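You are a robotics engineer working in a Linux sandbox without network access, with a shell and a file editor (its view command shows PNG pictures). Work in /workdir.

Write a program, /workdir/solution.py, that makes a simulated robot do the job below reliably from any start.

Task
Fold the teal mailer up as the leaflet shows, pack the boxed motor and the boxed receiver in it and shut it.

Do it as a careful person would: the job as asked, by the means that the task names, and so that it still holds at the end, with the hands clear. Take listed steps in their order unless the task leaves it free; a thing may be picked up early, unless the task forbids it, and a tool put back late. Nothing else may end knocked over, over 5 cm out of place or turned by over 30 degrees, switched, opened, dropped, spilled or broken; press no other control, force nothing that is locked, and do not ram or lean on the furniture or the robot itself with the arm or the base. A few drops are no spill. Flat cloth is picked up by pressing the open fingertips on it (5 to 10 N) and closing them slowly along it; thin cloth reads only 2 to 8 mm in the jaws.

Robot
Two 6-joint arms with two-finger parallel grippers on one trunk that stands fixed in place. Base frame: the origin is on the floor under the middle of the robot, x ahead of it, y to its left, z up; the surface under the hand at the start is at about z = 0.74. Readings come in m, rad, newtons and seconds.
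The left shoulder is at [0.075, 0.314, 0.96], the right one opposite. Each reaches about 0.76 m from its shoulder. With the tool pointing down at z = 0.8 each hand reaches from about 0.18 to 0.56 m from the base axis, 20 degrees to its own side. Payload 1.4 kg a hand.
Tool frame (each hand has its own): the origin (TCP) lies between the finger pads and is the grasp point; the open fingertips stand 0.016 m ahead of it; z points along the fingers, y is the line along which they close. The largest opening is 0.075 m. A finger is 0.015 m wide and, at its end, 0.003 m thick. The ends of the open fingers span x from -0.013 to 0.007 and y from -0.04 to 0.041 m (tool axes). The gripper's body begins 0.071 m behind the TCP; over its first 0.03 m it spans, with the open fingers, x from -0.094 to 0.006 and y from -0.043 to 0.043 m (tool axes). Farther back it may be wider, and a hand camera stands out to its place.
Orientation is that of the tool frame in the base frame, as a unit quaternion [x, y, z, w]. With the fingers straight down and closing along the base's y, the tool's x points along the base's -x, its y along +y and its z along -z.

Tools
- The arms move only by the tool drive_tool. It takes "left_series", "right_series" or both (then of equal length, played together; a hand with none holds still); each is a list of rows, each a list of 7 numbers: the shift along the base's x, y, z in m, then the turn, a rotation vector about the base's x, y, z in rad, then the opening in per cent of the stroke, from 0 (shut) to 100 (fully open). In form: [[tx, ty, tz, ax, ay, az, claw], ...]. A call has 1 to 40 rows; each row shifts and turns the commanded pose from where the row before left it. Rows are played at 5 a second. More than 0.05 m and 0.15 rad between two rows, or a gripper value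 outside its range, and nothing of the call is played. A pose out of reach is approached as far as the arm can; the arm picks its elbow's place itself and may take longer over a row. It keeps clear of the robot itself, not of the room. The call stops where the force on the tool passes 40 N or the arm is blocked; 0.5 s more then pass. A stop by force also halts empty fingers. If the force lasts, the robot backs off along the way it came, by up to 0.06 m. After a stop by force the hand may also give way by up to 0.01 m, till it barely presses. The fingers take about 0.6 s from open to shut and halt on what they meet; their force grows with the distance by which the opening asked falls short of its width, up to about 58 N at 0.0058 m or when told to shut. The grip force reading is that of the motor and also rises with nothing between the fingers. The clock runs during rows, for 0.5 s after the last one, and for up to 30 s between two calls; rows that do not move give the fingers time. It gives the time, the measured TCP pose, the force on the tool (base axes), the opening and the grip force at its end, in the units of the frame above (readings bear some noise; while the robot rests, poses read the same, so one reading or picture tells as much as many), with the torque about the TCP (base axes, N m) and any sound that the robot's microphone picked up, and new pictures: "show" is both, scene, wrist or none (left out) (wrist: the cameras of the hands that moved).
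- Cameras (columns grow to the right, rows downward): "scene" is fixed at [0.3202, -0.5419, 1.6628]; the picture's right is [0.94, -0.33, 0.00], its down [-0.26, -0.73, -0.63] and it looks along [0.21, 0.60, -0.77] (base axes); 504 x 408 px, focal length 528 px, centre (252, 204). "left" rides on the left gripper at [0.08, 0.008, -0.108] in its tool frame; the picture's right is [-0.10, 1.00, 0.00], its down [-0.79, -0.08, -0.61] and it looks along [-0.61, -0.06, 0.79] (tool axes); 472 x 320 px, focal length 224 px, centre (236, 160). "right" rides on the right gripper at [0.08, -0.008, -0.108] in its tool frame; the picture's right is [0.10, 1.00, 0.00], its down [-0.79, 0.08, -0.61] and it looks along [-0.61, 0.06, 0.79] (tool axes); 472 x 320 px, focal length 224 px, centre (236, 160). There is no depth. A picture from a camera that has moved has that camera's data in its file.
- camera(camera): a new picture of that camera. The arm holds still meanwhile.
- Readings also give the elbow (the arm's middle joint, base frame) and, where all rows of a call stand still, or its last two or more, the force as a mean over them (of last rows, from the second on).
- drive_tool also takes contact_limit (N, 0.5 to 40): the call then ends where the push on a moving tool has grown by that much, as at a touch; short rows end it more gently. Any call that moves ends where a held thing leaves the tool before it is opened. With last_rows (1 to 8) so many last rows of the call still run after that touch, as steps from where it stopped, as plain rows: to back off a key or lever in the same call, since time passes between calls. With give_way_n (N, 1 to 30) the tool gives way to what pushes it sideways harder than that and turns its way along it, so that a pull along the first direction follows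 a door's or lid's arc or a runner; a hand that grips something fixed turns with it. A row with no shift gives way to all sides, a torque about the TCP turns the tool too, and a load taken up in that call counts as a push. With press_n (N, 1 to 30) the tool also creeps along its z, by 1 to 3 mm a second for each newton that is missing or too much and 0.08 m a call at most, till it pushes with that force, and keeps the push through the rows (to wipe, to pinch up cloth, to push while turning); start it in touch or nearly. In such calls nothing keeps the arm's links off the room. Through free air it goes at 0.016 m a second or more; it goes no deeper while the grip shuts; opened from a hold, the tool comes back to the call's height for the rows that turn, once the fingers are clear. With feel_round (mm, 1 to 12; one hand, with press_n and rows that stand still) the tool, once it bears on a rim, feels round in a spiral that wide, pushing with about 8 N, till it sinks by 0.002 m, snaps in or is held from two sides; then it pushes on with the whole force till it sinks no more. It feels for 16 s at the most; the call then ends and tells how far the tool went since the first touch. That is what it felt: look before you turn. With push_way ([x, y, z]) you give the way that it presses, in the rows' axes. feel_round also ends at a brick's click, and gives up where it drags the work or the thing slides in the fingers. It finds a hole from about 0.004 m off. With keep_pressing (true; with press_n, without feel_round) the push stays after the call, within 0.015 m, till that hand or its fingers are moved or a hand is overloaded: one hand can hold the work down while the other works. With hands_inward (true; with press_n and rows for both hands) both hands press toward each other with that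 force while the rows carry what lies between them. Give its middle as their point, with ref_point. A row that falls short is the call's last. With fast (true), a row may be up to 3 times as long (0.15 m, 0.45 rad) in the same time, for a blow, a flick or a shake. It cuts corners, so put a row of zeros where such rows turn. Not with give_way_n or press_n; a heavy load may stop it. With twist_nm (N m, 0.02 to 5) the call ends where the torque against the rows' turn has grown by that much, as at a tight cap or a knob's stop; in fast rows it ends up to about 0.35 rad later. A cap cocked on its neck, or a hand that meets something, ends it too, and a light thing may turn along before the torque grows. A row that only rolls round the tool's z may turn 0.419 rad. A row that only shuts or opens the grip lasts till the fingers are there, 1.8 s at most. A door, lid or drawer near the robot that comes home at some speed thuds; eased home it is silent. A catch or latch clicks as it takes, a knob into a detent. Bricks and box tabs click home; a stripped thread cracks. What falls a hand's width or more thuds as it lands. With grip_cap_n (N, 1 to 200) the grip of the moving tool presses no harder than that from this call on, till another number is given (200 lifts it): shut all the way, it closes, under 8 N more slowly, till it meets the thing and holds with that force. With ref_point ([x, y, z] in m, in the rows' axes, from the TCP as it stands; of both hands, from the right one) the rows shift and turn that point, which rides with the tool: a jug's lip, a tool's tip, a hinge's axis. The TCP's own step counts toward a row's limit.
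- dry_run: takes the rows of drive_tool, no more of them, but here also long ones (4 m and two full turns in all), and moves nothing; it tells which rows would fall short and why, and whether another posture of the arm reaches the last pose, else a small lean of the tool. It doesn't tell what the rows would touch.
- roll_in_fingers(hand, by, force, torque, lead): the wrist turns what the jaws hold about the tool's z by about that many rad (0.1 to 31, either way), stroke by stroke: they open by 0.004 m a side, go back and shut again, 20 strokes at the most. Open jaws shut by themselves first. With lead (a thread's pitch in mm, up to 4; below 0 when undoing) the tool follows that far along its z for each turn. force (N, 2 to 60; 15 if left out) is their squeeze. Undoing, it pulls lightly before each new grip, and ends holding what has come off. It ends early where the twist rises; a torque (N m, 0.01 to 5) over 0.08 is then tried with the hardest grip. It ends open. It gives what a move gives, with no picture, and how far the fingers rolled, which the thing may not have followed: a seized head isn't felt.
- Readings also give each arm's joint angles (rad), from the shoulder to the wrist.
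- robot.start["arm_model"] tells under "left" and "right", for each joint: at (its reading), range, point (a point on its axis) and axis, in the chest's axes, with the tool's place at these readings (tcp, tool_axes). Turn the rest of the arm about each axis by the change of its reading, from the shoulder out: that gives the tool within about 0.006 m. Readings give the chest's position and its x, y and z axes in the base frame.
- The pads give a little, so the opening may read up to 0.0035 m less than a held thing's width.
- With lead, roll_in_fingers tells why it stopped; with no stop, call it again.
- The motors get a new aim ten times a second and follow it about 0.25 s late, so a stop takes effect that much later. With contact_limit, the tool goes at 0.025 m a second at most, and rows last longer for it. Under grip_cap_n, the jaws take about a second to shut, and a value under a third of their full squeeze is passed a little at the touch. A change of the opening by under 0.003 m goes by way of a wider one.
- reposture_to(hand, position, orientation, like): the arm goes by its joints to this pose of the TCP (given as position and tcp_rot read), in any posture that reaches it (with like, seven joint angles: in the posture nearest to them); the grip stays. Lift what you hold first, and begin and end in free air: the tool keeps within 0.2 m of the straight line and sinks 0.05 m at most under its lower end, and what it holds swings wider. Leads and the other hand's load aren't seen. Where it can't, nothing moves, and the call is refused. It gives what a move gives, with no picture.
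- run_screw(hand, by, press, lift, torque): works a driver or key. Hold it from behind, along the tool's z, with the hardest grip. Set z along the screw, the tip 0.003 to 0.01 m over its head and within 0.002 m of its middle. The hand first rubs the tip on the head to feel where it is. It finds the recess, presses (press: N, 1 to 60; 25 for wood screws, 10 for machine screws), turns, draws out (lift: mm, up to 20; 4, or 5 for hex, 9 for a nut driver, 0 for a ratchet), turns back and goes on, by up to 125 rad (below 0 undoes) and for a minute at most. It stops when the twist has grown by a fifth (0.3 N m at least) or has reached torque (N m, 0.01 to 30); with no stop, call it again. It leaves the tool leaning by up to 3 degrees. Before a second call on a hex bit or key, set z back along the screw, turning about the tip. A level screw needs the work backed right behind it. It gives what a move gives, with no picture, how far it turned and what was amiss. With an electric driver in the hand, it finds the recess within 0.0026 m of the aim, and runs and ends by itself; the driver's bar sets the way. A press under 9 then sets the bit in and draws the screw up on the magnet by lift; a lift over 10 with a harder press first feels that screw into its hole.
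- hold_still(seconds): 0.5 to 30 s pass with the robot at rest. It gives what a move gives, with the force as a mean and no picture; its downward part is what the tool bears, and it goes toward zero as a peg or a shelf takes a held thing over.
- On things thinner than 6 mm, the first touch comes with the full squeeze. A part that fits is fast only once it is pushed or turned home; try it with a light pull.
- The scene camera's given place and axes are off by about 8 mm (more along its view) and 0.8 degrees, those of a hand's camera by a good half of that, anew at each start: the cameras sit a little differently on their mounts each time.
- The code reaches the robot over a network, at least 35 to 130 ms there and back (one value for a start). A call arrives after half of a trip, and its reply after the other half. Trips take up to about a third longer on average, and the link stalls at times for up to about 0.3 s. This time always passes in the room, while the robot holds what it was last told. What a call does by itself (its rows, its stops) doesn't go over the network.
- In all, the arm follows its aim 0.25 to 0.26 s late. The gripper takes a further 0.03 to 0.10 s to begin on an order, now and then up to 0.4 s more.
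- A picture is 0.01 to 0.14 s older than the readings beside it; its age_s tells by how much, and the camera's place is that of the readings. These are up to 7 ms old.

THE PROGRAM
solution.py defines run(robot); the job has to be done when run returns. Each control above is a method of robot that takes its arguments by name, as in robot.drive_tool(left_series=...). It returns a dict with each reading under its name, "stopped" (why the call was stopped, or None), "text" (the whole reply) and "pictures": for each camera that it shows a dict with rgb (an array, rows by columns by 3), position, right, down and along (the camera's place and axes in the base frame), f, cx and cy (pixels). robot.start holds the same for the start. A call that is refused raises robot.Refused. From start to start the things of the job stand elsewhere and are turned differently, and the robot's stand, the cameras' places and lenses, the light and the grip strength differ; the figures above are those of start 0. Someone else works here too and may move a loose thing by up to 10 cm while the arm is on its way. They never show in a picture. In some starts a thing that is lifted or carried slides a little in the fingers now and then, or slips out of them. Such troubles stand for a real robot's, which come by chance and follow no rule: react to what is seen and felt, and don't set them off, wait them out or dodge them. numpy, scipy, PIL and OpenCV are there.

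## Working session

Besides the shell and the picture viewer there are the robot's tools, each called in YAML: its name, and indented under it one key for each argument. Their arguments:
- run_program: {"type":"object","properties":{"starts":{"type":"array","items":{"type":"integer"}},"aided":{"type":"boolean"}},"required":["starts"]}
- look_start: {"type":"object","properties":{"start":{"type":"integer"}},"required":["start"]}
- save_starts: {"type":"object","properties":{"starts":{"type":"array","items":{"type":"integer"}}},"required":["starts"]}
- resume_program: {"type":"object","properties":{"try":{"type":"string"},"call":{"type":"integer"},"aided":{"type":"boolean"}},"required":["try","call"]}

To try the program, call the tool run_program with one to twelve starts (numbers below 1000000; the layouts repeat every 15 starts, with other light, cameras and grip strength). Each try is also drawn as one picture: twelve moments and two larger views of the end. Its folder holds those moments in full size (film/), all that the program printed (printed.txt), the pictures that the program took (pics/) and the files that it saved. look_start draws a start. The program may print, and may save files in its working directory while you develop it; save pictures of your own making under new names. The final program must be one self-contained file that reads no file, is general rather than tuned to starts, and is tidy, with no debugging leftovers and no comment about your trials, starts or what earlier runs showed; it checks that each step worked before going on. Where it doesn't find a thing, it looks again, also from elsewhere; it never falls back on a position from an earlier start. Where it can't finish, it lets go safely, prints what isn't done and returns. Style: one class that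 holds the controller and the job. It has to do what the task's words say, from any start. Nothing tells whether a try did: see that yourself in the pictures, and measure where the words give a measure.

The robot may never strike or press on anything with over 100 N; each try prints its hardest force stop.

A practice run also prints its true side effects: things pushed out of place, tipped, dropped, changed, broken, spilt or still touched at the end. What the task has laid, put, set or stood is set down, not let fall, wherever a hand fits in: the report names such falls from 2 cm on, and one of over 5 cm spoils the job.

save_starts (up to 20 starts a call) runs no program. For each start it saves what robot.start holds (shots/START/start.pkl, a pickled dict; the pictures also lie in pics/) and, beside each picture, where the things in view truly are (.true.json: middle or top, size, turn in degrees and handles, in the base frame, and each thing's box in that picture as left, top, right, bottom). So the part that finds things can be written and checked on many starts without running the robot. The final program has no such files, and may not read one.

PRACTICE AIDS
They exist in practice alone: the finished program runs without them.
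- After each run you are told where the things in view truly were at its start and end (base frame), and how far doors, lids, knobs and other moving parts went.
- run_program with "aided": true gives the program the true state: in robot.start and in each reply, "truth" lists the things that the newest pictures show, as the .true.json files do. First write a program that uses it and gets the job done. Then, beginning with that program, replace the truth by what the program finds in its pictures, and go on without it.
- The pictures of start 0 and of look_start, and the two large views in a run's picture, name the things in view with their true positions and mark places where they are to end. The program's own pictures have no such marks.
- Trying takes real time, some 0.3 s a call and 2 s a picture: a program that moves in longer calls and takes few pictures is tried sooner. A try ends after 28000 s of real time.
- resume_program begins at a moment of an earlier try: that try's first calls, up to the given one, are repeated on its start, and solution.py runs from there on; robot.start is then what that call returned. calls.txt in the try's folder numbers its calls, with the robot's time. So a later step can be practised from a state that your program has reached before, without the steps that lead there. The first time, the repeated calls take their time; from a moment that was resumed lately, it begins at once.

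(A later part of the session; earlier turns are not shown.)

```bash
cd /workdir/src; cat 2_see.py 3_cal.py 4_lay.py 9_tail.py
```

```text
    # ---- The mailer's model ----

    def build_blank(self):
        """A map of the flat blank's panels, and points along their edges."""
        self.panel_map = np.zeros((720, 840), np.uint8)
        points, normals, owners = [], [], []
        for index, (_, _, _, outline) in enumerate(BLANK.values()):
            outline = np.array(outline, float)
            cv2.fillPoly(self.panel_map, [np.int32(((outline + (210, 110)) * 2 - .5) * 8)], index + 1, shift=3)
            for start, end in zip(outline, np.roll(outline, -1, 0)):
                length = np.linalg.norm(end - start)
                count = int(length / 4)
                points += [start + (end - start) * (k + .5) / count for k in range(count)]
                normals += [np.array([end[1] - start[1], start[0] - end[0], 0]) / length] * count
                owners += [index] * count
        self.edge_points, self.edge_normals, self.edge_owners = map(np.array, (points, normals, owners))
        self.edge_is_cut = self.panel_at(self.edge_points + self.edge_normals[:, :2]) == 0
        self.rides_on = np.eye(len(PANELS), dtype=bool)
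        for index, (parent, *_) in enumerate(BLANK.values()):
            if parent:
                self.rides_on[index] |= self.rides_on[PANELS.index(parent)]

    def panel_at(self, points):
        cells = np.clip((points + (210, 110)) * 2, 0, (839, 719)).astype(int)
        return self.panel_map[cells[..., 1], cells[..., 0]]

    def mailer(self, state=None):
        """The state holds the mailer's x, y and yaw, then the angle of each crease."""
        x, y, yaw = (self.state if state is None else state)[:3]
        return frame(spin(Z * yaw), (x, y, TABLE))

    def angle(self, panel):
        return np.degrees(self.state[2 + PANELS.index(panel)])

    def expect(self, panel, degrees, doubt):
        """Note where a crease should now stand, give or take `doubt` degrees."""
        index = 2 + PANELS.index(panel)
        self.state[index] = np.radians(degrees)
        self.spread[index], self.spread[:, index] = 0, 0
        self.spread[index, index] = np.radians(doubt) ** 2

    def panel_frames(self, state):
        """For each panel: where its flat coordinates lie, its crease's axis and a point on that."""
        frames, axes, pivots = [self.mailer(state)], [Z], [self.mailer(state)[:3, 3]]
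        for (parent, away, crease, _), angle in zip(list(BLANK.values())[1:], state[3:]):
            held_by, axis, pivot = frames[PANELS.index(parent)], cross(away, Z), away * crease + Z * CARD / 2
            frames.append(held_by @ hinge(axis, pivot, angle))
            axes.append(held_by[:3, :3] @ axis)
            pivots.append(carry(held_by, pivot))
        return np.array(frames), np.array(axes), np.array(pivots)

    def depths(self, frames, eye, targets):
        """Where the rays from the eye meet each panel, as a share of the way to their targets."""
        result = np.full((len(frames), len(targets)), np.inf)
        for index, pose in enumerate(frames):
            start, rays = (eye - pose[:3, 3]) @ pose[:3, :3], (targets - eye) @ pose[:3, :3]
            for face in (0, CARD):
                share = (face - start[2]) / np.where(np.abs(rays[:, 2]) < 1e-6, 1e-6, rays[:, 2])
                hit = (share > 0) & (self.panel_at(start[:2] + rays[:, :2] * share[:, None]) == index + 1)
                result[index, hit] = np.minimum(result[index, hit], share[hit])
        return result

    # ---- Pictures ----

    @staticmethod
    def given_camera(picture):
        axes = np.array([picture[key] for key in ('right', 'down', 'along')]).T
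        return frame(Rotation.from_matrix(axes).as_matrix(), np.array(picture['position']) * 1e3)

    def wrist_camera(self, arm, tip, errors):
        return tip @ nudge(arm.mount, errors[22:])

    def take(self, side):
        """A view from a hand's camera, or with side 0 from the scene camera."""
        name = HANDS.get(side, 'scene')
        reply = self.robot.camera(camera=name)
        picture = reply['pictures'][name]
        self.calls += 1  #D
        self.keep_truth(reply)  #D
        rgb = picture['rgb'].astype(np.float32)
        red, green, blue = np.moveaxis(rgb, 2, 0)
        teal = (np.clip(((green - red) / (green + red + 10) - .06) / .14, 0, 1)
                * np.clip((.14 - np.abs((blue - green) / (blue + green + 10) + .01)) / .04, 0, 1))
        view = SimpleNamespace(side=side, rgb=rgb, teal=teal, tint=green - red, focal=picture['f'],
                               centre=np.array([picture['cx'], picture['cy']]) - .5)
        if side:
            arm = self.arms[side]
            arm.local = np.zeros(6)
            tip = self.true_pose(arm, arm.joints)
            view.joints, view.pivot = arm.joints, tip[:3, 3]
            view.camera, view.doubt = self.wrist_camera(arm, tip, arm.errors), np.r_[[1.2] * 3, [.004] * 3]
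        else:
            given = self.given_camera(picture)
            view.pivot = given[:3, 3]
            view.camera, view.doubt = nudge(given, self.scene_error), np.r_[[1] * 3, [.001] * 3]
        view.twist = np.zeros(6)
        view.hidden = self.robot_mask(view)
        return view

    @staticmethod
    def camera_of(view):
        pivot = frame(place=view.pivot)
        return nudge(pivot, view.twist) @ np.linalg.inv(pivot) @ view.camera

    def project(self, view, points):
        local = carry(np.linalg.inv(self.camera_of(view)), points)
        return view.centre + view.focal * local[..., :2] / np.maximum(local[..., 2:], 5)

    def on_level(self, view, pixels, height):
        """The points at a height over the table that these pixels show."""
        camera = self.camera_of(view)
        rays = np.c_[(pixels - view.centre) / view.focal, np.ones(len(pixels))] @ camera[:3, :3].T
        return camera[:3, 3] + rays * ((TABLE + height - camera[2, 3]) / np.minimum(rays[:, 2], -1e-3))[:, None]

    @staticmethod
    def hand_shape(width):
        """Convex pieces of a hand, by their corners in the tip's frame."""
        def block(*spans):
            return np.stack(np.meshgrid(*spans), -1).reshape(-1, 3)
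        pieces = [block((-102, 7), (-47, 47), (-102, -76)), block((-74, -14), (-30, 30), (-215, -100)),
                  block((-100, 7), (-28 - width / 2, 28 + width / 2), (-80, -72))]
        for sign in (1, -1):
            cuts = [block((least, 6), sign * (width / 2 + np.array([0, thick])), [-behind])
                    for behind, least, thick in FINGER]
            pieces += [np.vstack(pair) for pair in zip(cuts, cuts[1:])]
        return pieces + [block((-15, 75), (-13, 13), (-144, -134)), block((72, 106), (-20, 20), (-152, -120))]

    def robot_mask(self, view):
        """The part of a picture that the robot may cover."""
        mask = np.zeros(view.teal.shape, np.uint8)
        cube = np.stack(np.meshgrid(*[(-1, 1)] * 3), -1).reshape(-1, 3)
        to_camera = np.linalg.inv(view.camera)
        for side, arm in self.arms.items():
            tip = self.true_pose(arm, arm.joints)
            pieces = [carry(tip, piece) for piece in self.hand_shape(arm.width)]
            if side == view.side:
                pieces = pieces[:-2]
            else:
                points = self.chain(arm, arm.joints)[1]
                pieces += [np.vstack([a + 36 * cube, b + 36 * cube]) for a, b in zip(points, points[1:])]
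            for piece in pieces:
                piece = piece[carry(to_camera, piece)[:, 2] > 10]
                if len(piece) > 2:
                    pixels = np.clip(self.project(view, piece), -3000, 3000).astype(np.int32)
                    cv2.fillConvexPoly(mask, cv2.convexHull(pixels), 1)
        return cv2.dilate(mask, np.ones((7, 7), np.uint8))

    @staticmethod
    def sample(image, pixels, outside=0):
        return map_coordinates(image, [pixels[..., 1], pixels[..., 0]], order=1, cval=outside)

    def visible_edges(self, view, state):
        """The edge points that should show in a view as a step from teal to another colour."""
        frames, axes, pivots = self.panel_frames(state)
        eye = self.camera_of(view)[:3, 3]
        poses = frames[self.edge_owners]
        upper = np.einsum('ni,ni->n', eye - poses[:, :3, 3], poses[:, :3, 2]) > CARD / 2
        points = np.einsum('nij,nj->ni', poses[:, :3, :3], np.c_[self.edge_points, CARD * upper]) + poses[:, :3, 3]
        normals = np.einsum('nij,nj->ni', poses[:, :3, :3], self.edge_normals)
        pixels = self.project(view, points)
        keep = np.flatnonzero(self.sample(view.hidden, pixels, 1) == 0)
        points, normals, pixels, faces = points[keep], normals[keep], pixels[keep], poses[keep, :3, 2]
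        along = self.project(view, points + cross(faces, normals)) - pixels
        across = along[:, ::-1] * (1, -1) / np.maximum(np.linalg.norm(along, axis=1), 1e-6)[:, None]
        zoom = np.einsum('ni,ni->n', self.project(view, points + normals) - pixels, across)
        across *= np.sign(zoom)[:, None]
        back = points + faces * np.where(upper[keep], -CARD, CARD)[:, None]
        rim = np.einsum('ni,ni->n', self.project(view, back) - pixels, across)
        distance = np.linalg.norm(points - eye, axis=1)
        camera = self.camera_of(view)
        outward = across @ camera[:3, :2].T * (distance / view.focal)[:, None]
        inside, outside = np.split(self.depths(frames, eye, np.vstack(
            [points - 1.5 * outward, points + (2 + np.maximum(rim, 0))[:, None] * outward])), 2, axis=1)
        owners = self.edge_owners[keep]
        own = inside[owners, np.arange(len(keep))]
        cut = self.edge_is_cut[keep]
        usable = (np.isfinite(own) & (inside.min(0) > own - 1 / distance) & (np.abs(zoom) > .1)
                  & np.where(cut, (rim > 1.2) & (outside.min(0) > 1) | np.isinf(outside.min(0)),
                             (rim < 0) & np.isinf(outside.min(0))))
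        return SimpleNamespace(points=points[usable], pixels=pixels[usable], across=across[usable],
                               owners=owners[usable], axes=axes, pivots=pivots)

    def find_steps(self, view, edges, reach):
        """For each edge point, how far off the nearest clear step lies and how clear it is."""
        span = int(min(30, 2.5 * reach.max() + 2))
        offsets = np.arange(-span - 2, span + 2.1, .5)
        line = edges.pixels[:, None] + edges.across[:, None] * offsets[:, None]
        teal, tint = self.sample(view.teal, line, np.nan), self.sample(view.tint, line)
        teal[self.sample(view.hidden, line) > 0] = np.nan
        step = np.nan_to_num(np.minimum(teal[:, :-8], teal[:, 1:-7] + .3) - np.minimum(teal[:, 6:-2], teal[:, 8:]))
        step *= np.clip((tint[:, 3:-5] - tint[:, 5:-3]) / (.25 * np.abs(tint[:, :-8]) + 3), 0, 2) / 4 + .5
        rows = np.arange(len(step))
        best = np.argmax(step * np.exp(-.5 * (offsets[4:-4] / (1.5 * reach[:, None] + 1.5)) ** 2), axis=1)
        window = np.minimum.accumulate(tint[rows[:, None], best[:, None] + np.arange(9)][:, 1:], axis=1)
        share = (window - window[:, -1:]) / (window[:, :1] - window[:, -1:] + 1e-3)
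        return offsets[best] + .25 + share.sum(1) / 2, np.clip((step[rows, best] - .2) / .4, 0, 1)

    def edge_slopes(self, view, edges):
        """How each edge point moves across its edge with the state and with the camera."""
        camera = self.camera_of(view)
        local = carry(np.linalg.inv(camera), edges.points)
        pull = np.c_[edges.across, -np.einsum('ni,ni->n', edges.across, local[:, :2]) / local[:, 2]]
        pull = pull * (view.focal / local[:, 2:]) @ camera[:3, :3].T
        swing = cross(edges.axes, edges.points[:, None] - edges.pivots)
        by_state = np.c_[pull[:, :2], np.einsum('nki,ni->nk', swing, pull) * self.rides_on[edges.owners]]
        return by_state, -np.c_[pull, cross(edges.points - view.pivot, pull)]

    def fit(self, views, state, spread, start=None, widths=(12, 8, 5, 3, 2, 1.2, .8, .8)):
        """Fit the model's edges to the views. Gives the state, its spread and the share of edges found."""
        size = len(state)
        prior = np.diag(np.r_[np.zeros(size), np.concatenate([view.doubt ** 2 for view in views])])
        prior[:size, :size] = spread
        mean = np.r_[state, np.zeros(6 * len(views))]
        guess = np.r_[state if start is None else start, np.concatenate([view.twist for view in views])]
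        for width in widths:
            matrix = np.linalg.inv(prior)
            vector = matrix @ (mean - guess)
            found, sought = np.zeros((2, len(PANELS)))
            for number, view in enumerate(views):
                edges = view.edges = self.visible_edges(view, guess[:size])
                if not len(edges.points):
                    continue
                slopes = np.zeros((len(edges.points), len(guess)))
                slopes[:, :size], slopes[:, size + 6 * number:][:, :6] = self.edge_slopes(view, edges)
                reach = np.clip(np.sqrt(np.einsum('ni,ij,nj->n', slopes, prior, slopes)), .8, width)
                misses, clear = self.find_steps(view, edges, reach)
                weights = clear / (1 + (misses / reach) ** 2) ** 2 / (reach + .4) ** 2
                matrix += slopes.T @ (slopes * weights[:, None])
                vector += slopes.T @ (weights * misses)
                view.hits = (clear > .3) & (np.abs(misses) < 1.5)
                found += np.bincount(edges.owners, view.hits, len(PANELS))
                sought += np.bincount(edges.owners, minlength=len(PANELS))
            guess = guess + np.linalg.solve(matrix, vector)
            for view, twist in zip(views, guess[size:].reshape(-1, 6)):
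                view.twist = twist
        return SimpleNamespace(state=guess[:size], spread=np.linalg.inv(matrix)[:size, :size], found=found,
                               sought=sought, share=found.sum() / max(sought.sum(), 30),
                               certainty=matrix[size:, size:])

    def silhouette(self, view, state):
        mask = np.zeros(view.teal.shape, np.uint8)
        to_camera = np.linalg.inv(self.camera_of(view))
        for pose, (*_, outline) in zip(self.panel_frames(state)[0], BLANK.values()):
            points = carry(pose, np.c_[outline, np.full(len(outline), CARD / 2)])
            points = points[carry(to_camera, points)[:, 2] > 10]
            if len(points) > 2:
                cv2.fillPoly(mask, [np.int32(np.clip(self.project(view, points), -3000, 3000) * 8)], 1, shift=3)
        return mask

    def from_above(self, view, image, middle, half, cell):
        """An image redrawn as a map of the table about `middle`, rows along x and columns along y."""
        ticks = np.arange(-half, half + 1, cell)
        grid = np.stack(np.meshgrid(middle[0] + ticks, middle[1] + ticks, [TABLE + CARD], indexing='ij'), -1)
        pixels = self.project(view, grid[:, :, 0]).astype(np.float32)
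        return cv2.remap(image.astype(np.float32), pixels[..., 0], pixels[..., 1], cv2.INTER_LINEAR)

    def search(self, views, state, half, yaws):
        """The state with the place and yaw at which the mailer best covers the teal in the views."""
        cell, size = 4, 252
        maps = [self.from_above(view, (2 * view.teal - 1) * (1 - view.hidden), state, half + size, cell)
                for view in views]
        best = (-np.inf, state)
        for yaw in yaws:
            trial = np.r_[state[:2], state[2] + np.radians(yaw), state[3:]]
            score = 0
            for view, evidence in zip(views, maps):
                if state[3:].any():
                    shape = self.from_above(view, self.silhouette(view, trial), state, size, cell)
                else:
                    ticks = np.arange(-size, size + 1, cell)
                    flat = np.stack(np.meshgrid(ticks, ticks, indexing='ij'), -1) @ spin(Z * trial[2])[:2, :2]
                    shape = np.float32(self.panel_at(flat) > 0)
                score = score + cv2.matchTemplate(evidence, shape, cv2.TM_CCORR)
            trial[:2] += np.array(np.unravel_index(np.argmax(score), score.shape)) * cell - half
            best = max(best, (score.max(), trial), key=lambda pair: pair[0])
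        return best[1]

    def look(self, *sides, shift=4):
        """Update the mailer's model from these cameras; it may have slid by `shift` mm."""
        since = self.calls  #D
        views = [self.take(side) for side in sides]
        spread = self.spread + np.diag(np.r_[shift, shift, shift / 150, [.01] * (len(PANELS) - 1)] ** 2)
        start = self.state.copy()
        true = self.true_angles(since)  #D
        self.save_look(views, spread, true)  #D
        for p, a in true.items(): start[2 + PANELS.index(p)] = np.radians(a)  #D
        self.state = start  #D
        fit = self.fit(views, self.state, spread, start)
        self.report(views, fit, true)  #D
        if fit.share > .6:
            self.state, self.spread = fit.state, fit.spread
            for view in views:
                if view.side:
                    self.arms[view.side].local = view.twist
        for arm in self.arms.values():
            arm.goal = self.true_pose(arm, arm.wanted)

    # ---- Learning the arms' and cameras' errors from the flat blank ----

    def sight(self, view, rough):
        """Place a hand's camera against the flat blank, for the calibration."""
        view.doubt = np.r_[[15] * 3, [.05] * 3] if rough else np.r_[[5] * 3, [.02] * 3]
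        still = np.eye(len(self.state)) * 1e-10
        state = self.search([view], self.state, 60, range(-9, 10, 3)) if rough else self.state
        fit = self.fit([view], state, still, widths=(16, 12, 8, 8, 5, 5, 3, 2, 1.2, .8, .8))
        self.log('sight', view.side, fit.share, fit.sought.sum(), view.twist[:3], view.twist[3:] * 1e3)  #D
        if fit.share > .75 and fit.found.sum() > 70:
            noise = np.linalg.inv(fit.certainty) + np.diag(np.r_[[.7] * 3, [.0025] * 3] ** 2)
            self.sightings[-1].append((view.side, view.joints, np.linalg.cholesky(np.linalg.inv(noise)).T,
                                       np.linalg.inv(self.mailer(state)) @ self.camera_of(view)))

    def tip_corners(self, width):
        return np.array([(TIP_CORNER + Y * width / 2) * (1, sign, 1) for sign in (1, -1)])

    def find_fingertips(self, side, views):
        """The pixels of both open fingertips, in what the views of a hand have in common."""
        arm, view = self.arms[side], views[0]
        colours = np.array([each.rgb[..., ::2] - each.rgb[..., 1:2] for each in views])
        colourful = np.median(np.linalg.norm(colours, axis=3), axis=0)
        local = carry(np.linalg.inv(arm.mount), self.tip_corners(arm.width))
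        found = []
        for guess in view.centre + view.focal * local[:, :2] / local[:, 2:]:
            corner = np.int32(guess) - (30, 30)
            patch = cv2.resize(colourful[corner[1]:, corner[0]:][:70, :60], None, fx=4, fy=4)
            grey = np.uint8(patch < (np.percentile(patch, 3) + np.percentile(patch, 60)) / 2)
            _, labels, stats, _ = cv2.connectedComponentsWithStats(cv2.morphologyEx(grey, cv2.MORPH_OPEN, np.ones((3, 3))))
            if len(stats) < 2:
                return None
            rows, columns = np.nonzero(labels == 1 + np.argmax(stats[1:, cv2.CC_STAT_AREA]))
            found.append(corner + np.array([columns[rows < rows.min() + 8].mean() + .5, rows.min()]) / 4 - .5)
        found = np.array(found)
        self.log('tips', side, found.ravel())  #D
        return (found - view.centre) / view.focal, arm.width

    def solve_errors(self):
        """The arms' errors, and the blank's places, that explain all sightings best."""
        def sighting(side, joints, weight, camera, values):
            arm, errors = self.arms[side], values[:count]
            seen = self.mailer(values[count:]) @ camera @ np.linalg.inv(self.wrist_camera(arm, np.eye(4), errors))
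            return weight @ twist_between(self.true_pose(arm, joints, errors), seen)

        def fingertips(side, rays, width, errors):
            camera = self.wrist_camera(self.arms[side], np.eye(4), errors)
            local = carry(np.linalg.inv(camera), self.tip_corners(width))
            return (local[:, :2] / local[:, 2:] - rays).ravel() / .0015

        count = len(ERROR_SPREAD)
        own = {RIGHT: np.arange(count), LEFT: count + np.arange(count)}
        terms = [(partial(fingertips, side, *seen), own[side]) for side, seen in self.fingertips.items() if seen]
        for place, sightings in enumerate(self.sightings):
            terms += [(partial(sighting, *seen), np.r_[own[seen[0]], 2 * count + 3 * place + np.arange(3)])
                      for seen in sightings]
        values = np.concatenate([self.arms[RIGHT].errors, self.arms[LEFT].errors] + self.blank_places)
        mean = np.r_[np.zeros(2 * count), values[2 * count:]]
        spread = np.r_[ERROR_SPREAD, ERROR_SPREAD, [30, 30, .1] * len(self.sightings)]
        for tolerance in (1e3, 30, 6, 6):
            matrix, vector = np.eye(len(values)), (mean - values) / spread
            allm = []  #D
            for term, used in terms:
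                misfit = term(values[used])
                slopes = np.array([term(values[used] + step) - misfit for step in np.diag(spread[used] * 1e-3)]) * 1e3
                weight = 1 / (1 + misfit @ misfit / tolerance ** 2)
                matrix[np.ix_(used, used)] += weight * slopes @ slopes.T
                vector[used] -= weight * slopes @ misfit
                allm.append(np.linalg.norm(misfit))  #D
            values = values + spread * np.linalg.solve(matrix, vector)
        for side, arm in self.arms.items():
            arm.errors = values[own[side]]
            arm.goal = self.true_pose(arm, arm.wanted)
        self.blank_places = list(values[2 * count:].reshape(-1, 3))
        self.state[:3] = self.blank_places[-1]
        self.log('solved', np.percentile(allm, [50, 90, 100]), np.sqrt(np.mean((values / spread)[:2 * count] ** 2)), self.state[:2], np.degrees(self.state[2]))  #D

    def square_frame(self, place):
        """A frame on the table that lies as the mailer's does when its lid is farthest from the robot."""
        return self.mailer(np.r_[place[:2], -np.pi / 2])

    def reachable(self, side, point):
        try:
            return self.joints_for(self.arms[side], point.pose, USUAL_POSTURE)[2] < 2.65
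        except Failed:
            return False

    def calibrate(self, viewpoints):
        """Look at the flat blank from several places and learn where hands and cameras truly are."""
        origin = self.square_frame(carry(self.mailer(), BLANK_MIDDLE))
        self.sightings.append([])
        self.blank_places.append(self.state[:3].copy())
        views = {side: [] for side in HANDS}
        for number, (place, angles) in enumerate(viewpoints):
            points = {side: self.at(side, place, attitude(*angles), STROKE, origin=origin) for side in HANDS}
            points = {side: [point] for side, point in points.items() if self.reachable(side, point)}
            if points:
                self.move(points)
            for side in points:
                views[side].append(self.take(side))
                self.sight(views[side][-1], rough=len(views[side]) < 3)
            if number < 2:
                self.solve_errors()
        for side in HANDS:
            if len(views[side]) > 2 and not self.fingertips.get(side):
                self.fingertips[side] = self.find_fingertips(side, views[side])
        self.solve_errors()
        if min(sum(seen[0] == side for seen in self.sightings[-1]) for side in HANDS) < 2:
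            raise Failed('the hand cameras did not find the blank')
        view = self.take(0)
        view.doubt = np.r_[[12] * 3, [.015] * 3]
        if self.fit([view], self.state, np.eye(len(self.state)) * 1e-10).share > .6:
            self.scene_error = self.scene_error + view.twist
        self.log('scene', self.scene_error[:3], self.scene_error[3:] * 1e3)  #D

    # ---- Laying things out ----

    def find_blank(self):
        origin = self.square_frame((300, 0))
        self.move({side: [self.at(side, (200, 0, 200), attitude(10, 30, 30), STROKE, origin=origin)] for side in HANDS})
        views = [self.take(side) for side in (0, RIGHT, LEFT)]
        self.state[:3] = 450, 0, 0
        self.state = self.search(views, self.state, 280, range(0, 360, 6))
        self.log('found', self.state[:2], np.degrees(self.state[2]))  #D

    def drag_blank(self, target):
        """Slide the flat blank under both hands' fingertips until it lies square at the target."""
        final = carry(self.square_frame(target), BLANK_MIDDLE)
        for _ in range(9):
            middle = carry(self.mailer(), BLANK_MIDDLE)
            swing = wrap(-90 - np.degrees(self.state[2]))
            if abs(swing) < 3 and np.linalg.norm(final - middle) < 9:
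                return
            swing = np.clip(swing, -60, 60)

            def stroke(side, share, height, push=(0, 0, 0)):
                place = turn(Z, side * swing * (share - .5)) @ (62, 0, height)
                return self.at(side, place, attitude(28, 65, 5), push=push,
                               origin=self.square_frame(middle + (final - middle) * share))

            def pressed(side, share, drag):
                point = stroke(side, share, CARD, (0, 0, -4))
                way = stroke(side, share + .01, CARD).pose[:3, 3] - point.pose[:3, 3]
                point.push = point.push + drag * way / (np.linalg.norm(way) + .01)
                return point

            self.move({side: [stroke(side, 0, 45), stroke(side, 0, 12)] for side in HANDS})
            self.move({side: [stroke(side, 0, CARD), pressed(side, 0, 0)] for side in HANDS}, 4)
            self.move({side: [pressed(side, share, 2.5) for share in np.linspace(0, 1, 9)] for side in HANDS}, 8)
            self.move({side: [stroke(side, 1, CARD), stroke(side, 1, 15)] for side in HANDS}, 6)
            origin = self.square_frame(final)
            self.move({side: [self.at(side, (100, -70, 90), attitude(15, 40, 20), origin=origin)] for side in HANDS})
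            self.state[2] += np.radians(swing)
            self.state[:2] += (final - carry(self.mailer(), BLANK_MIDDLE))[:2]
            self.look(RIGHT, LEFT, shift=15)
        raise Failed('the blank does not follow the fingertips')


def run(robot):
    MailerJob(robot).run()
```

```bash
cd /workdir/src; cat dev.py mk.py ed.py x/a.py x/lib.py; cd ../dev; cat sim.py des.py d2.py f1.py l.sh v.py
```

```text
    # ---- development ----
    calls = 0
    verbose = True
    truth = {}
    out = None

    def log(self, *a):
        if MailerJob.out is None:
            MailerJob.out = open('log.txt', 'w')
        f = lambda v: np.array2string(v, precision=1, suppress_small=True, max_line_width=200) if isinstance(v, np.ndarray) else (f'{v:.2f}' if isinstance(v, float) else str(v))
        print(self.calls, *map(f, a), file=MailerJob.out, flush=True)

    def keep_truth(self, reply):
        for t in reply.get('truth') or []:
            self.truth[t['name']] = dict(t, call=self.calls)

    def true_angles(self, since):
        out = {}
        for p in PANELS[1:]:
            n = p if isinstance(p, str) else HANDS[p[1]] + ' ' + p[0]
            n = n.replace('wing', 'lid wing').replace('top', 'wall top').replace('outer', 'outer wall').replace('inner', 'inner wall')
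            n = {'front': 'front wall', 'back': 'back wall', 'tuck': 'tuck flap'}.get(n, n)
            t = self.truth.get('teal mailer ' + n)
            if t and t['call'] > since:
                out[p] = t['now']
        return out

    @staticmethod
    def short(p):
        return p if isinstance(p, str) else 'RL'[p[1] < 0] + ''.join(w[0] for w in p[0].split())

    def trace(self, paths):
        M = self.mailer()
        for side in paths if self.verbose else ():
            arm = self.arms[side]
            mirror = np.array([side, 1, 1])
            err = (self.true_pose(arm, arm.joints)[:3, 3] - arm.goal[:3, 3]) @ M[:3, :3] * mirror
            ex = [l[:260].replace("out of reach, approached as far as the arm can","OOR") for l in self.reading['text'].split('\n') if not l.startswith(('left_', 'right_', 'left joints', 'right joints', 'time_s', 'chest', 'stops so far'))]
            self.log(' ', arm.name[0], self.tip(side), 'e', err, 'F', self.felt(side) @ M[:3, :3] * mirror, 'w%.0f' % arm.width, *ex, *(['GAP %.0f' % self.gap()] if self.gap() < 35 else []))

    def mark(self, name):
        import pickle
        d = {k: v for k, v in vars(self).items() if k not in ('robot', 'reading', 'panel_map', 'edge_points', 'edge_normals', 'edge_owners', 'edge_is_cut')}
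        pickle.dump(d, open(f'mark_{name}.pkl', 'wb'))
        self.log('MARK', name, 't=%.0f' % self.reading['time_s'])

    def overlay(self, view, state, name):
        im = cv2.resize(np.uint8(255 * (view.rgb / 255) ** .8), None, fx=2, fy=2, interpolation=cv2.INTER_CUBIC)
        if hasattr(view, 'hits') and len(view.hits) == len(view.edges.points):
            for p, h in zip(self.visible_edges(view, state).pixels if 0 else view.edges.pixels, view.hits):
                cv2.circle(im, tuple(np.int32((p * 2 + .5) * 8)), 8, (255, 255, 0) if h else (255, 0, 0), -1, shift=3)
        cv2.drawContours(im, cv2.findContours(cv2.resize(view.hidden, None, fx=2, fy=2), cv2.RETR_LIST, cv2.CHAIN_APPROX_SIMPLE)[0], -1, (120, 120, 255))
        cv2.imwrite(name, im[..., ::-1])

    def save_look(self, views, spread, true):
        import pickle
        vs = [dict(vars(v), rgb=np.uint8(v.rgb), teal=None, tint=None) for v in views]
        pickle.dump((vs, self.state.copy(), spread, true), open(f'look_{self.calls:03d}.pkl', 'wb'))

    def report(self, views, fit, true):
        d = (fit.state[:2] - self.state[:2])
        a = np.degrees(fit.state[3:]); sd = np.degrees(np.sqrt(np.diag(fit.spread)[3:]))
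        txt = ' '.join(f"{self.short(p)}={v:.0f}" + (f"~{s:.0f}" if s > 2.5 else '') + (f"({true[p]:.0f})" if p in true else '') for p, v, s in zip(PANELS[1:], a, sd) if abs(v) > 2.5 or abs(true.get(p, 0)) > 1.5)
        self.log('LOOK', [v.side for v in views], '%.2f/%d' % (fit.share, fit.sought.sum()), fit.state[:2], '%.1f' % wrap(np.degrees(fit.state[2])), 'd', d, txt)
        for v in views:
            self.overlay(v, fit.state, f'v{self.calls:03d}_{HANDS.get(v.side, "scene")[0]}.jpg')

    def peek(self, *sides):
        since = self.calls
        for side in sides:
            self.calls += 1
            self.keep_truth(self.robot.camera(camera=HANDS.get(side, 'scene')))
        t = self.truth.get('teal mailer', {})
        return ' '.join([str(t.get('centre')), str(t.get('yaw'))] + [f'{self.short(p)}={a:.1f}' for p, a in self.true_angles(since).items() if abs(a) > .45])

    _clouds = {}

    def cloud(self, w):
        from scipy.spatial import ConvexHull
        w = int(round(w / 5) * 5)
        if w not in self._clouds:
            P = []
            for piece in self.hand_shape(w):
                for t in piece[ConvexHull(piece).simplices].astype(float):
                    n = int(max(np.linalg.norm(t[0] - t[1]), np.linalg.norm(t[0] - t[2]), np.linalg.norm(t[1] - t[2])) / 9) + 1
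                    P += [t[0] + (t[1] - t[0]) * i / n + (t[2] - t[0]) * j / n for i in range(n + 1) for j in range(n + 1 - i)]
            P = np.array(P)
            self._clouds[w] = P[np.unique(np.round(P / 8), axis=0, return_index=True)[1]]
        return self._clouds[w]

    def body(self, arm, joints):
        pose, p, ax = self.chain(arm, joints)
        links = np.vstack([np.linspace(a, b, 14) for a, b in [(p[2], p[3]), (p[3], p[4]), (p[4], p[5]), (p[4] - 30 * ax[4], p[4] + 30 * ax[4])]])
        return carry(pose, self.cloud(arm.width)), links

    def gap(self, joints=None):
        from scipy.spatial import cKDTree
        if joints is None:
            shift = lambda arm: self.true_pose(arm, arm.joints) @ np.linalg.inv(self.chain(arm, arm.joints)[0])
            a, b = [[carry(shift(arm), q) for q in self.body(arm, arm.joints)] for arm in self.arms.values()]
        else:
            a, b = [self.body(arm, q) for arm, q in zip(self.arms.values(), joints)]
        return min(cKDTree(a[i]).query(b[k], distance_upper_bound=160)[0].min() - 36 * (i + k) for i in (0, 1) for k in (0, 1))

#!/usr/bin/env python3
"""mk.py final | mk.py [exp.py] [RUN mark]"""
import sys,glob,base64,zlib,os,pickle
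os.chdir('/workdir/src');a=sys.argv[1:]
parts=sorted(glob.glob('[0-8]*_*.py'));body=''.join(open(p).read() for p in parts)
if a==['final']:
    s=''.join(l for l in (body+open('9_tail.py').read()).splitlines(True) if not l.rstrip().endswith('#D'))
else:
    s=body+open('dev.py').read()
    if a and a[0].endswith('.py'): s+='\n'+open('x/lib.py').read()+open('x/'+a.pop(0)).read()
    else: s+='\ndef exp(job): job.run()\n'
    if a:
        d=glob.glob(f'/workdir/runs/{a[0]}*')[0];raw=open(f'{d}/mark_{a[1]}.pkl','rb').read()
        s+=f'''
def run(robot):
    import pickle,zlib,base64
    job=MailerJob.__new__(MailerJob);vars(job).update(pickle.loads(zlib.decompress(base64.b64decode({base64.b64encode(zlib.compress(raw))!r}))))
    job.robot,job.reading=robot,robot.start;job.build_blank()
    for arm in job.arms.values(): job.read_arm(arm)
    exp(job)
'''
        print('resume',d[9:],pickle.loads(raw)['calls'])
    else: s+='\ndef run(robot):\n    exp(MailerJob(robot))\n'
open(os.environ.get('OUT','/workdir/solution.py'),'w').write(s)
import re
def sub(path,old,new):
    s=open(path).read();assert s.count(old)==1,(path,old,s.count(old));open(path,'w').write(s.replace(old,new))
def fn(path,name,new):
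    "replace a def (method or function) by name"
    s=open(path).read()
    m=re.search(r'^( *)(@staticmethod\n *)?def '+name+r'\(',s,re.M);assert m,name
    ind=m.group(1);e=re.compile(r'\n\n+(?= {0,%d}\S)'%len(ind)).search(s,m.end())
    end=e.start()+1 if e else len(s.rstrip('\n'))+1
    open(path,'w').write(s[:m.start()]+new.strip('\n')+'\n'+s[end:] if new.strip() else s[:m.start()]+s[end:].lstrip('\n'))

def exp(j):
    j.verbose=False
    twist(j,RIGHT);j.look(RIGHT);j.mark('twisted');j.verbose=True
    roll(j,RIGHT);j.look(RIGHT);j.mark('rolled')
def put(j,S,o,t,i):
    j.note(S,'outer',o);j.note(S,'top',t);j.note(S,'inner',i)

def err(self,side):
    arm=self.arms[side]
    return (self.true_pose(arm, arm.joints)[:3, 3] - arm.goal[:3, 3]) @ self.mailer()[:3, :3]*(side,1,1)

def curl(self, side, y=-21, axes=attitude(9.5,90,-12,-24), opening=45, f=3):
    lower = axes[:, 1] * -np.sign(axes[2, 1]) * (opening / 2 + 1.25)
    offset = X * self.ahead(axes, X, 1) + Z * self.ahead(axes, Z, 1) - lower
    def go(pace, *steps):
        path = []
        for angles, gap, rise, inward, up in steps:
            put(self,side,*angles)
            path.append(self.at(side, carry(self.lie(side,'inner'), (200,y,0)) + offset + gap * X + rise * Z, axes, opening, up * Z - inward * X))
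        self.move({side: path}, pace)
        return err(self,side)
    F=(0,0,0)
    for k in range(5):
        go(35, (F, 12, 35, 0, 0), (F, 7, 6, 0, 0))
        self.look(side)
        go(4, (F, 7, 0, 0, 0), (F, 7, 0, 0, -3))
        go(3, (F, 0, 0, 2.5, -3), (F, 0, 0, 4.8, -2.5))
        go(4, (F, 0, 0, f, -1), (F, 0, 0, f, 0),((3,1,1),0,0,f,.3),((6,6,6),0,0,f,.3),((10,10,9),0,0,f,0),((16,12,11),0,0,f,-.4))
        self.log(self.peek(-side))
        go(5,((25,11,10),0,0,2.6,-.7),((36,9,8),0,0,2,-.8))
        self.log(self.peek(-side))
        go(10,((22,3,3),0,0,1,0),((17,0,0),5,0,0,0),((17,0,0),20,15,0,0))
        self.look(side)
        if self.true_angles(0)['outer',side]+self.true_angles(0)['top',side]>7: break

def twist(j,S,y=-12,depth=40,skew=-20):
    def wp(o,t,i,opening=0,back=0,push=(0,0,0),lift=0):
        put(j,S,o,t,i);E=carry(j.lie(S,'inner'),(200,y,1.5));phi=max(42,o+t+i)
        A=attitude(90-phi,90,0,skew);along=turn(Y,-phi)@X;up=turn(Y,-phi)@Z
        tip=E-(depth-back)*along+up*lift
        return j.at(S,tip,A,opening,push)
    G=(30,6,6);w=26
    def under(opening,dy):
        return j.shifted(S,wp(8,1,1,opening,depth-21,lift=opening/2-1.5),(0,dy-y,0))
    p=j.shifted(S,under(72,5),(80,0,30));put(j,S,0,0,0)
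    j.move({S:[p]});j.look(S)
    j.move({-S:[j.at(-S,(40,30,110),attitude(25,55,60))]})
    release=j.tip_up(-S,28,j.angle('back')-5)
    j.move({S:[j.shifted(S,under(72,5),(30,0,2)),under(72,5)]},12);j.log('under',j.peek(S))
    j.move({-S:release},12);j.log('released',j.peek(S))
    j.move({S:[under(w,dy) for w,dy in ((62,5),(52,3),(42,-2),(32,-6))]},12);j.log('lowered',j.peek(S))
    H=attitude(40,85,10);arc=lambda a:carry(np.linalg.inv(j.mailer())@j.tipped(44.5,-a),(28,-6,9))
    j.move({-S:[j.at(-S,(60,10,110),attitude(35,80,10)),j.at(-S,arc(30)-H[:,2]*35,H)]})
    j.move({-S:[j.at(-S,arc(a),H) for a in (30,20,10,0)]+[j.at(-S,(28,-6,6),H,push=-16*Z)]},6);j.log('pinned',j.peek(-S))
    j.move({S:[wp(18,4,4,w,depth-22,lift=10),wp(*G,w,depth-24,lift=9),wp(*G,w,lift=6),wp(*G,10),wp(*G,0),wp(*G,0)]},5);j.log('pinched',j.peek(-S));assert j.arms[S].width>1
    C=lambda o,c,p:-c*turn(Y,-o)@X+p*turn(Y,-o)@Z
    j.move({S:[wp(35,14,13,push=C(35,5,0)),wp(40,35,12,push=C(40,4,.3))]},6);j.log('top',j.peek(-S))
    j.move({S:[wp(25,70,9,push=C(25,1,0)),wp(3,97,8,push=C(3,0,-1))]},8);j.log('top',j.peek(-S))
    j.move({S:[wp(0,55,2,push=(0,0,-2))]},12)
    j.move({S:[wp(0,45,14,push=(5,0,-20)),wp(0,5,60,push=(4,0,-21))]},6);j.log('pressed',j.peek(-S))
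    j.move({S:[wp(0,3,75,push=(0,0,-18)),wp(0,3,90,push=(0,0,-16))]},8);j.log('twisted',j.peek(-S))
    j.move({S:[wp(0,40,55)]+[wp(o,(106-o)/2,(106-o)/2,push=C(o,0,o/40)) for o in (20,40,60,80,100)]},12);j.log('outer',j.peek(-S))
    j.move({S:[wp(75,14,14),wp(50,25,25),wp(50,25,25,30),wp(50,25,25,30),wp(50,25,25,30,depth+10)]},12)
    put(j,S,48,25,25)

def P(p,tag):
    p.peek=tag;return p

def fork(j,S,o,T,b=30,gap=0,y=0,opening=None,down=0):
    put(j,S,o,T/2,T/2)
    I,O=j.lie(S,'inner'),j.lie(S,'outer')
    tilt=min(np.interp(o+T,(40,110),(48,55)),180-o-T/2)
    A=attitude(tilt,90,0,-np.interp(o+T,(100,200),(20,30)))
    U=carry(I,(147.1+b,y,-gap-np.interp(o+T,(100,150,200),(6,3,0))))
    c=turn(Y,tilt)@X
    span=(carry(O,(100,0,0))-U)@O[:3,2]/(c@O[:3,2]) if T>=90 else 49
    push=-O[:3,0]*58/(b*np.sin(np.radians(T))+4)*np.interp(T,(50,65,100,140),(0,1,1,.2))
    push=push*(T<150)+O[:3,2]*np.interp(o,(55,80),(0,1.5))*(T>150)-down*Z
    return j.at(S,U+c*span/2,A,span-np.interp(T,(100,150),(0,1.5)) if opening is None else opening,push)

def roll(j,S):
    o0,t0,i0=[j.angle((n,S)) for n in ('outer','top','inner')];f=partial(fork,j,S);p=f(o0,t0+i0,gap=4)
    j.move({S:[j.shifted(S,p,(45,0,35)),j.shifted(S,p,(20,0,0))]});j.move({S:[p]},6)
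    j.steer(S,[f(60,62),P(f(66,80),80),P(f(62,100),100),f(60,120)])
    for o,T in ((58,140),(58,160),(58,180)): j.move({S:[f(o,T,26)]},6);j.log(T,j.peek(-S))
    for o in (58,75,92): j.move({S:[f(o,180,24,opening=6)]},6);j.log(o,j.peek(-S))
    j.move({S:[f(90,180,24,opening=20)]*3},6);j.log('open',j.peek(-S))
    j.move({S:[j.here(S,opening=40)]*3+[j.here(S,(0,0,70),40)]},10);j.log('free',j.peek(-S,S));put(j,S,85,90,90)
#!/usr/bin/env python3
"""dry-run solution.py offline on a fake robot that goes where it is told (finds unreachable poses and crashes)"""
import sys,os,pickle,glob,numpy as np,runpy,traceback
from scipy.spatial.transform import Rotation
os.makedirs('/tmp/sim',exist_ok=True);os.chdir('/tmp/sim')
G=runpy.run_path('/workdir/solution.py');MJ=G['MailerJob']
st=pickle.load(open('/workdir/shots/3/start.pkl','rb'))
class Rb:
    start=st;t=0
    def drive_tool(s,**k):
        s.t+=.2*max(len(v) for n,v in k.items() if n.endswith('series'))+.7
        return dict(st,stopped=None,text='',time_s=s.t)
    def hold_still(s,**k): return dict(st,stopped=None,text='',time_s=s.t)
def read_arm(self,arm):
    if not hasattr(arm,'wanted'): return old(self,arm)
    arm.joints=arm.wanted;arm.read=self.chain(arm,arm.joints)[0];arm.width=max(arm.opening,2.5)
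old=MJ.read_arm;MJ.read_arm=read_arm
MJ.true_angles=lambda s,k:{p:99 for p in G['PANELS']}
MJ.peek=lambda s,*a:'';MJ.look=lambda s,*a,**k:True;MJ.mark=lambda s,n:None
def trace(self,paths):
    for a in self.arms.values():
        if not hasattr(a,'rows'): a.rows=[(a.wanted,self.solve(a,a.aim,a.wanted)[0],a.opening)]
    rows=[a.rows if a.side in paths else a.rows[-1:] for a in self.arms.values()]
    n=max(map(len,rows));g=[];m=[]
    for i in sorted({*range(0,n,2),n-1}):
        r=[x[min(i,len(x)-1)] for x in rows]
        for a,x in zip(self.arms.values(),r): a.width=x[2]
        g.append([self.gap([x[k] for x in r]) for k in (0,1)]+[i])
    g=np.array(g);w=[]
    for a,rr in zip(self.arms.values(),rows):
        if a.side in paths:
            q=np.array([x[k] for x in rr for k in (0,1)]);mg=np.minimum(q-a.limits[:,0],np.minimum(a.limits[:,1],[9,9,2.75,9,9,9])-q).min(0)
            if mg.min()<.12: w.append(f'{a.name[0]}J{mg.argmin()+1} {mg.min():.2f}')
    for k,nm in enumerate(('GAP','AIMGAP')):
        if g[:,k].min()<(12,22)[k]: w.append(f'{nm} {g[:,k].min():.0f}@{g[g[:,k].argmin(),2]:.0f}/{n}')
    if os.environ.get('V'): print(self.calls,g.round().tolist())
    if w: print(self.calls,[f'{f.name}:{f.lineno}' for f in traceback.extract_stack()[-5:-2] if 'solution' in f.filename],*w)
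MJ.trace=trace
MJ.log=lambda s,*a:print(*a) if a and a[0]=='UNREACH' else None
r=Rb()
try: G['run'](r);print('ok t=%.0f'%r.t)
except Exception: print(traceback.format_exc(limit=-5)[-900:])
import os,sys,pickle,time,numpy as np
os.system('OUT=/tmp/sol.py /workdir/src/mk.py');sys.path.insert(0,'/tmp');os.chdir('/tmp')
from sol import *
from scipy.spatial import cKDTree,ConvexHull
np.set_printoptions(precision=1,suppress=True,linewidth=170)
MailerJob.out=open('/dev/null','w')
class R0: start=pickle.load(open('/workdir/shots/0/start.pkl','rb'))
job=MailerJob(R0());job.state[:3]=[400,0,-np.pi/2]
_c={}
def cloud(w):
    if w not in _c:
        P=[]
        for piece in job.hand_shape(w):
            for t in piece[ConvexHull(piece).simplices].astype(float):
                n=int(max(np.linalg.norm(t[0]-t[1]),np.linalg.norm(t[0]-t[2]),np.linalg.norm(t[1]-t[2]))/5)+1
                P+=[t[0]+(t[1]-t[0])*i/n+(t[2]-t[0])*j/n for i in range(n+1) for j in range(n+1-i)]
        _c[w]=np.unique(np.round(np.array(P)/2.5),axis=0)*2.5
    return _c[w]
DT=[cv2.distanceTransform(np.uint8(job.panel_map!=i+1),cv2.DIST_L2,5)/2 for i in range(len(PANELS))]
def setang(**k):
    job.state[3:]=0;job_set(**k)
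def job_set(**k):
    for p in PANELS[1:]:
        n=job.short(p)
        for key in (n[1:] if not isinstance(p,str) else None,n):
            if key in k: job.state[2+PANELS.index(p)]=np.radians(k[key])
def clear(wp,skip=12):
    c=cloud(wp.opening);P=carry(wp.pose,c[c[:,2]<-skip]);out={'table':P[:,2].min()-TABLE}
    for i,f in enumerate(job.panel_frames(job.state)[0]):
        L=carry(np.linalg.inv(f),P);cell=np.clip((L[:,:2]+(210,110))*2,0,(839,719));ex=np.linalg.norm(cell/2-(210,110)-L[:,:2],axis=1);cell=cell.astype(int)
        out[job.short(PANELS[i])]=(np.hypot(DT[i][cell[:,1],cell[:,0]]+ex,L[:,2]-1.5)-1.5).min()
    return out
def reach(side,mk,xs=(330,410)):
    "least joint margin (rad) and its joint, per mailer x"
    res=[];x0=job.state[0]
    for x in xs:
        job.state[0]=x;arm=job.arms[side];q,m=job.solve(arm,mk().pose,USUAL_POSTURE)
        lim=arm.limits.copy();lim[2]=[.25,2.7];mg=np.minimum(q-lim[:,0],lim[:,1]-q);res.append((mg.min() if m<1 else -m/100,int(mg.argmin())+1 if m<1 else 0))
    job.state[0]=x0;return res
def check(tag,side,place,axes,opening=0,skip=12,show=8,xs=(330,410)):
    mk=lambda:job.at(side,place,axes,opening);c=clear(mk(),skip)
    print(tag,np.array(place,float),' '.join(f'{m:+.2f}(J{j})' for m,j in reach(side,mk,xs)),{k:round(v) for k,v in c.items() if v<show})
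def on(panel,x,y,z=0):
    return carry(np.linalg.inv(job.mailer())@job.panel_frames(job.state)[0][PANELS.index(panel)],(x,y,z))
from des import *
def wchk(tag,side,mk,show=8,skip=30,xs=(330,410)):
    c=clear(mk(),skip);p=carry(np.linalg.inv(job.mailer()),mk().pose[:3,3])
    print(tag,p,' '.join(f'{m:+.2f}(J{j})' for m,j in reach(side,mk,xs)),{k:round(v) for k,v in c.items() if v<show})
if __name__=='__main__':
  for th in (15,30,60,90,120,150):
    setang(back=th,lid=10 if th>15 else 0)
    for a in [(55,90,0),(55,75,0),(60,80,-10),(50,100,10),(45,110,40)]:
        wchk(f'{th} {a}',1,lambda:job.against(1,'tuck',(50,197),attitude(*a)))
def gap(a,b,sa=-1):
    "a: waypoint of side sa, b of the other"
    A,B=[job.arms[s] for s in (sa,-sa)];A.width,B.width=a.opening,b.opening
    a,b=[job.body(arm,job.solve(arm,w.pose,USUAL_POSTURE)[0]) for arm,w in ((A,a),(B,b))]
    return min(cKDTree(a[i]).query(b[k])[0].min()-36*(i+k) for i in (0,1) for k in (0,1))
def qs(side,w):
    arm=job.arms[side];q,m=job.solve(arm,w.pose,USUAL_POSTURE);qa=q+job.levers(arm,q)@w.push/STIFFNESS
    lim=arm.limits.copy();lim[2]=[.4,2.7];arm.width=w.opening
    mg=min(np.minimum(x-lim[:,0],lim[:,1]-x).min() for x in (q,qa)) if m<1 else -1
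    return mg,[job.body(arm,x) for x in (q,qa)]
def trees(side,ws):
    B=[qs(side,w)[1] for w in ws]
    return [[cKDTree(np.vstack([b[k][i] for b in B])) for i in (0,1)] for k in (0,1)]
def gaps(T,b):
    return [min(T[k][i].query(b[k][n],distance_upper_bound=150)[0].min()-36*(i+n) for i in (0,1) for n in (0,1)) for k in (0,1)]
def holders(tag,ws,angs,places,force=16,G=None,n=6,side=-1):
    "best holder attitudes against the other hand's waypoints ws and the card states angs"
    import opt
    st=job.state.copy();T=trees(-side,ws);G=G or opt.grid(range(0,56,7),range(0,151,15),range(-60,121,15))
    D=np.min([opt.field(a,['floor']) for a in angs],0);job.state=st
    for p in places:
        p=np.array(p,float);S=opt.score(D,p,G);res=[]
        for i in np.argsort(-S):
            if S[i]<.5: break
            mg,b=qs(side,job.at(side,p,attitude(*G[i]),0,(0,0,-force)))
            if mg>.1:
                g=gaps(T,b);res.append((min(g[0]-5,g[1],S[i]*25),G[i],S[i],mg,g))
        print(tag,p,' | '.join(f'{a} c{s:.1f} m{m:.2f} g{g[0]:.0f}/{g[1]:.0f}' for _,a,s,m,g in sorted(res,reverse=True)[:n]),flush=True)
def seek(tag,keys,mk,G,n=5,skip=20,ignore=(),xs=(380,420),side=1):
    "keys: list of angle dicts; mk(attitude tuple)->waypoint; ranks by clearance and joint margin"
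    res=[]
    for g in G:
        s=99;why=''
        for k in keys:
            setang(**k);c=cloud(mk(g).opening);c=c[c[:,2]<-skip][::3];P=carry(mk(g).pose,c);need=2-c[:,2]*.1
            v=((P[:,2]-TABLE)/need).min()
            if v<s: s,why=v,'table'
            for i,f in enumerate(job.panel_frames(job.state)[0]):
                nm=job.short(PANELS[i])
                if nm in ignore or abs(f[2,2]-1)+abs(f[2,3]-TABLE)<1e-6: continue
                L=carry(np.linalg.inv(f),P);cell=np.clip((L[:,:2]+(210,110))*2,0,(839,719));ex=np.linalg.norm(cell/2-(210,110)-L[:,:2],axis=1);cell=cell.astype(int)
                v=((np.hypot(DT[i][cell[:,1],cell[:,0]]+ex,L[:,2]-1.5)-1.5)/need).min()
                if v<s: s,why=v,nm
            if s<0: break
        if s<0: continue
        m=(9,0)
        for k in (keys[0],keys[-1]):
            setang(**k);m=min(m,*reach(side,lambda:mk(g),xs))
        if m[0]>.08: res.append((min(s,1.5)+min(m[0],.4),g,s,why,m))
    print(tag,' | '.join(f'{g} c{s:.1f}{w} m{m[0]:.2f}J{m[1]}' for _,g,s,w,m in sorted(res,reverse=True)[:n]),flush=True)
from d2 import *
import itertools
def contact(name,point,A):
    panel=job.lie(1,name);local=FINGER_EDGES@(panel[:3,:3].T@A).T+(*point,0)
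    b=job.panel_at(local[:,:2])==1+PANELS.index((name,1));k=np.argmax(np.where(b,local[:,2],-99))
    return abs(local[k,1])-44.5,local[k,0]-80,-FINGER_EDGES[k,2]
def row(name,sh,pt,g,es=(0,25,50,80,112)):
    out=[]
    for e in es:
        w=np.interp(e,(0,25,70,112),(88,94,90,86));setang(front=w,back=45,lid=8,**{sh:e});A=attitude(*g)
        mk=lambda:job.against(1,name,pt,A);c=clear(mk(),0);c.pop(sh);k=min(c,key=c.get)
        out.append('%d: u%d v%d s%d %s%d m%.2f'%(e,*contact(name,pt,A),k,c[k],min(reach(1,mk,(380,420)))[0]))
    print(pt,g,' | '.join(out))
for g in [(40,92,-25,-8),(35,80,-25,-8),(40,80,0,-20),(40,90,-15,-15),(35,70,60,-10),(40,60,90,-10),(35,70,-30,0)]: row('front ear','Rfe',(108,-64),g)
# holder search for the wrap
W=[];A=[]
def finger(a):
    setang(front=88,back=45,lid=8,Rfe=90,Rbe=90,Ro=a[0],Rt=a[1],Ri=a[2]);panel=job.lie(1,'inner')
    tilt = np.interp(sum(a), (90, 135, 160, 195, 220, 240, 270), (48, 50, 40, 31, 20, 8, -8))
    axes = attitude(tilt, 90, 0, np.interp(sum(a), (100, 200), (-20, -28)))
    place = carry(panel, (185, 2, - job.ahead(axes, panel[:3, 2], 1)))
    return job.at(1, place + turn(Y, tilt) @ X * 29, axes, 58,panel[:3,2]*2)
S=[(46,1,1),(90,16,12),(90,55,9),(90,95,8),(89,105,32),(89,105,48),(89,75,97),(89,90,90)]
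for a in S: wchk(str(a),1,lambda:finger(a),skip=4,xs=(380,420));W.append(finger(a))
import opt
G=opt.grid(range(0,43,7),range(45,136,15),range(-30,91,15));G=[g+(k,) for g in G for k in (0,-15,-28)]
base=dict(front=88,back=45,lid=8)
holders('2nd',W,[dict(base,Rfe=90,Rbe=90,Ro=90,Rt=90,Ri=90,Lfe=90,Lbe=90,Lo=90,Lt=90,Li=0)],[(10,0,6),(20,0,6),(20,-10,6)],G=G,n=5)
holders('1st',W,[dict(base,Rfe=54,Rbe=54,Lfe=90,Lbe=90,Lo=90,Lt=90,Li=0)],[(10,0,6),(20,0,6)],G=G,n=5)
#!/bin/bash
# print the log of the newest (or given) run
d=$(ls -d /workdir/runs/${1:-}* | tail -1); echo $d; sed 's/  */ /g; s/\[ /[/g; s/ \]/]/g' $d/log.txt
#!/usr/bin/env python3
# v.py RUN scale cols glob[:crop]...  (looks in the run folder and its pics)
import sys,glob
from PIL import Image,ImageDraw
d=sorted(glob.glob('/workdir/runs/'+sys.argv[1]+'*'))[0];sc=float(sys.argv[2]);c=int(sys.argv[3]);ims=[]
for n in sys.argv[4:]:
    n,*crop=n.split(':')
    for f in sorted(glob.glob(f'{d}/{n}*.jpg')) or sorted(glob.glob(f'{d}/pics/{n}*.png')) or sorted(glob.glob(f'{d}/{n}*.png')):
        im=Image.open(f).convert('RGB');k=2 if f.endswith('jpg') else 1
        if crop: im=im.crop([int(v)*k for v in crop[0].split(',')])
        s=sc*472/im.width;im=im.resize((int(im.width*s),int(im.height*s)),Image.LANCZOS)
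        ImageDraw.Draw(im).text((3,3),f.split('/')[-1][:-4],fill=(255,0,255));ims.append(im)
W=max(i.width for i in ims);rows=[ims[i:i+c] for i in range(0,len(ims),c)]
M=Image.new('RGB',(W*c,sum(max(i.height for i in r) for r in rows)));y=0
for r in rows:
    for k,i in enumerate(r): M.paste(i,(k*W,y))
    y+=max(i.height for i in r)
M.save('/workdir/pics/a.png')
```

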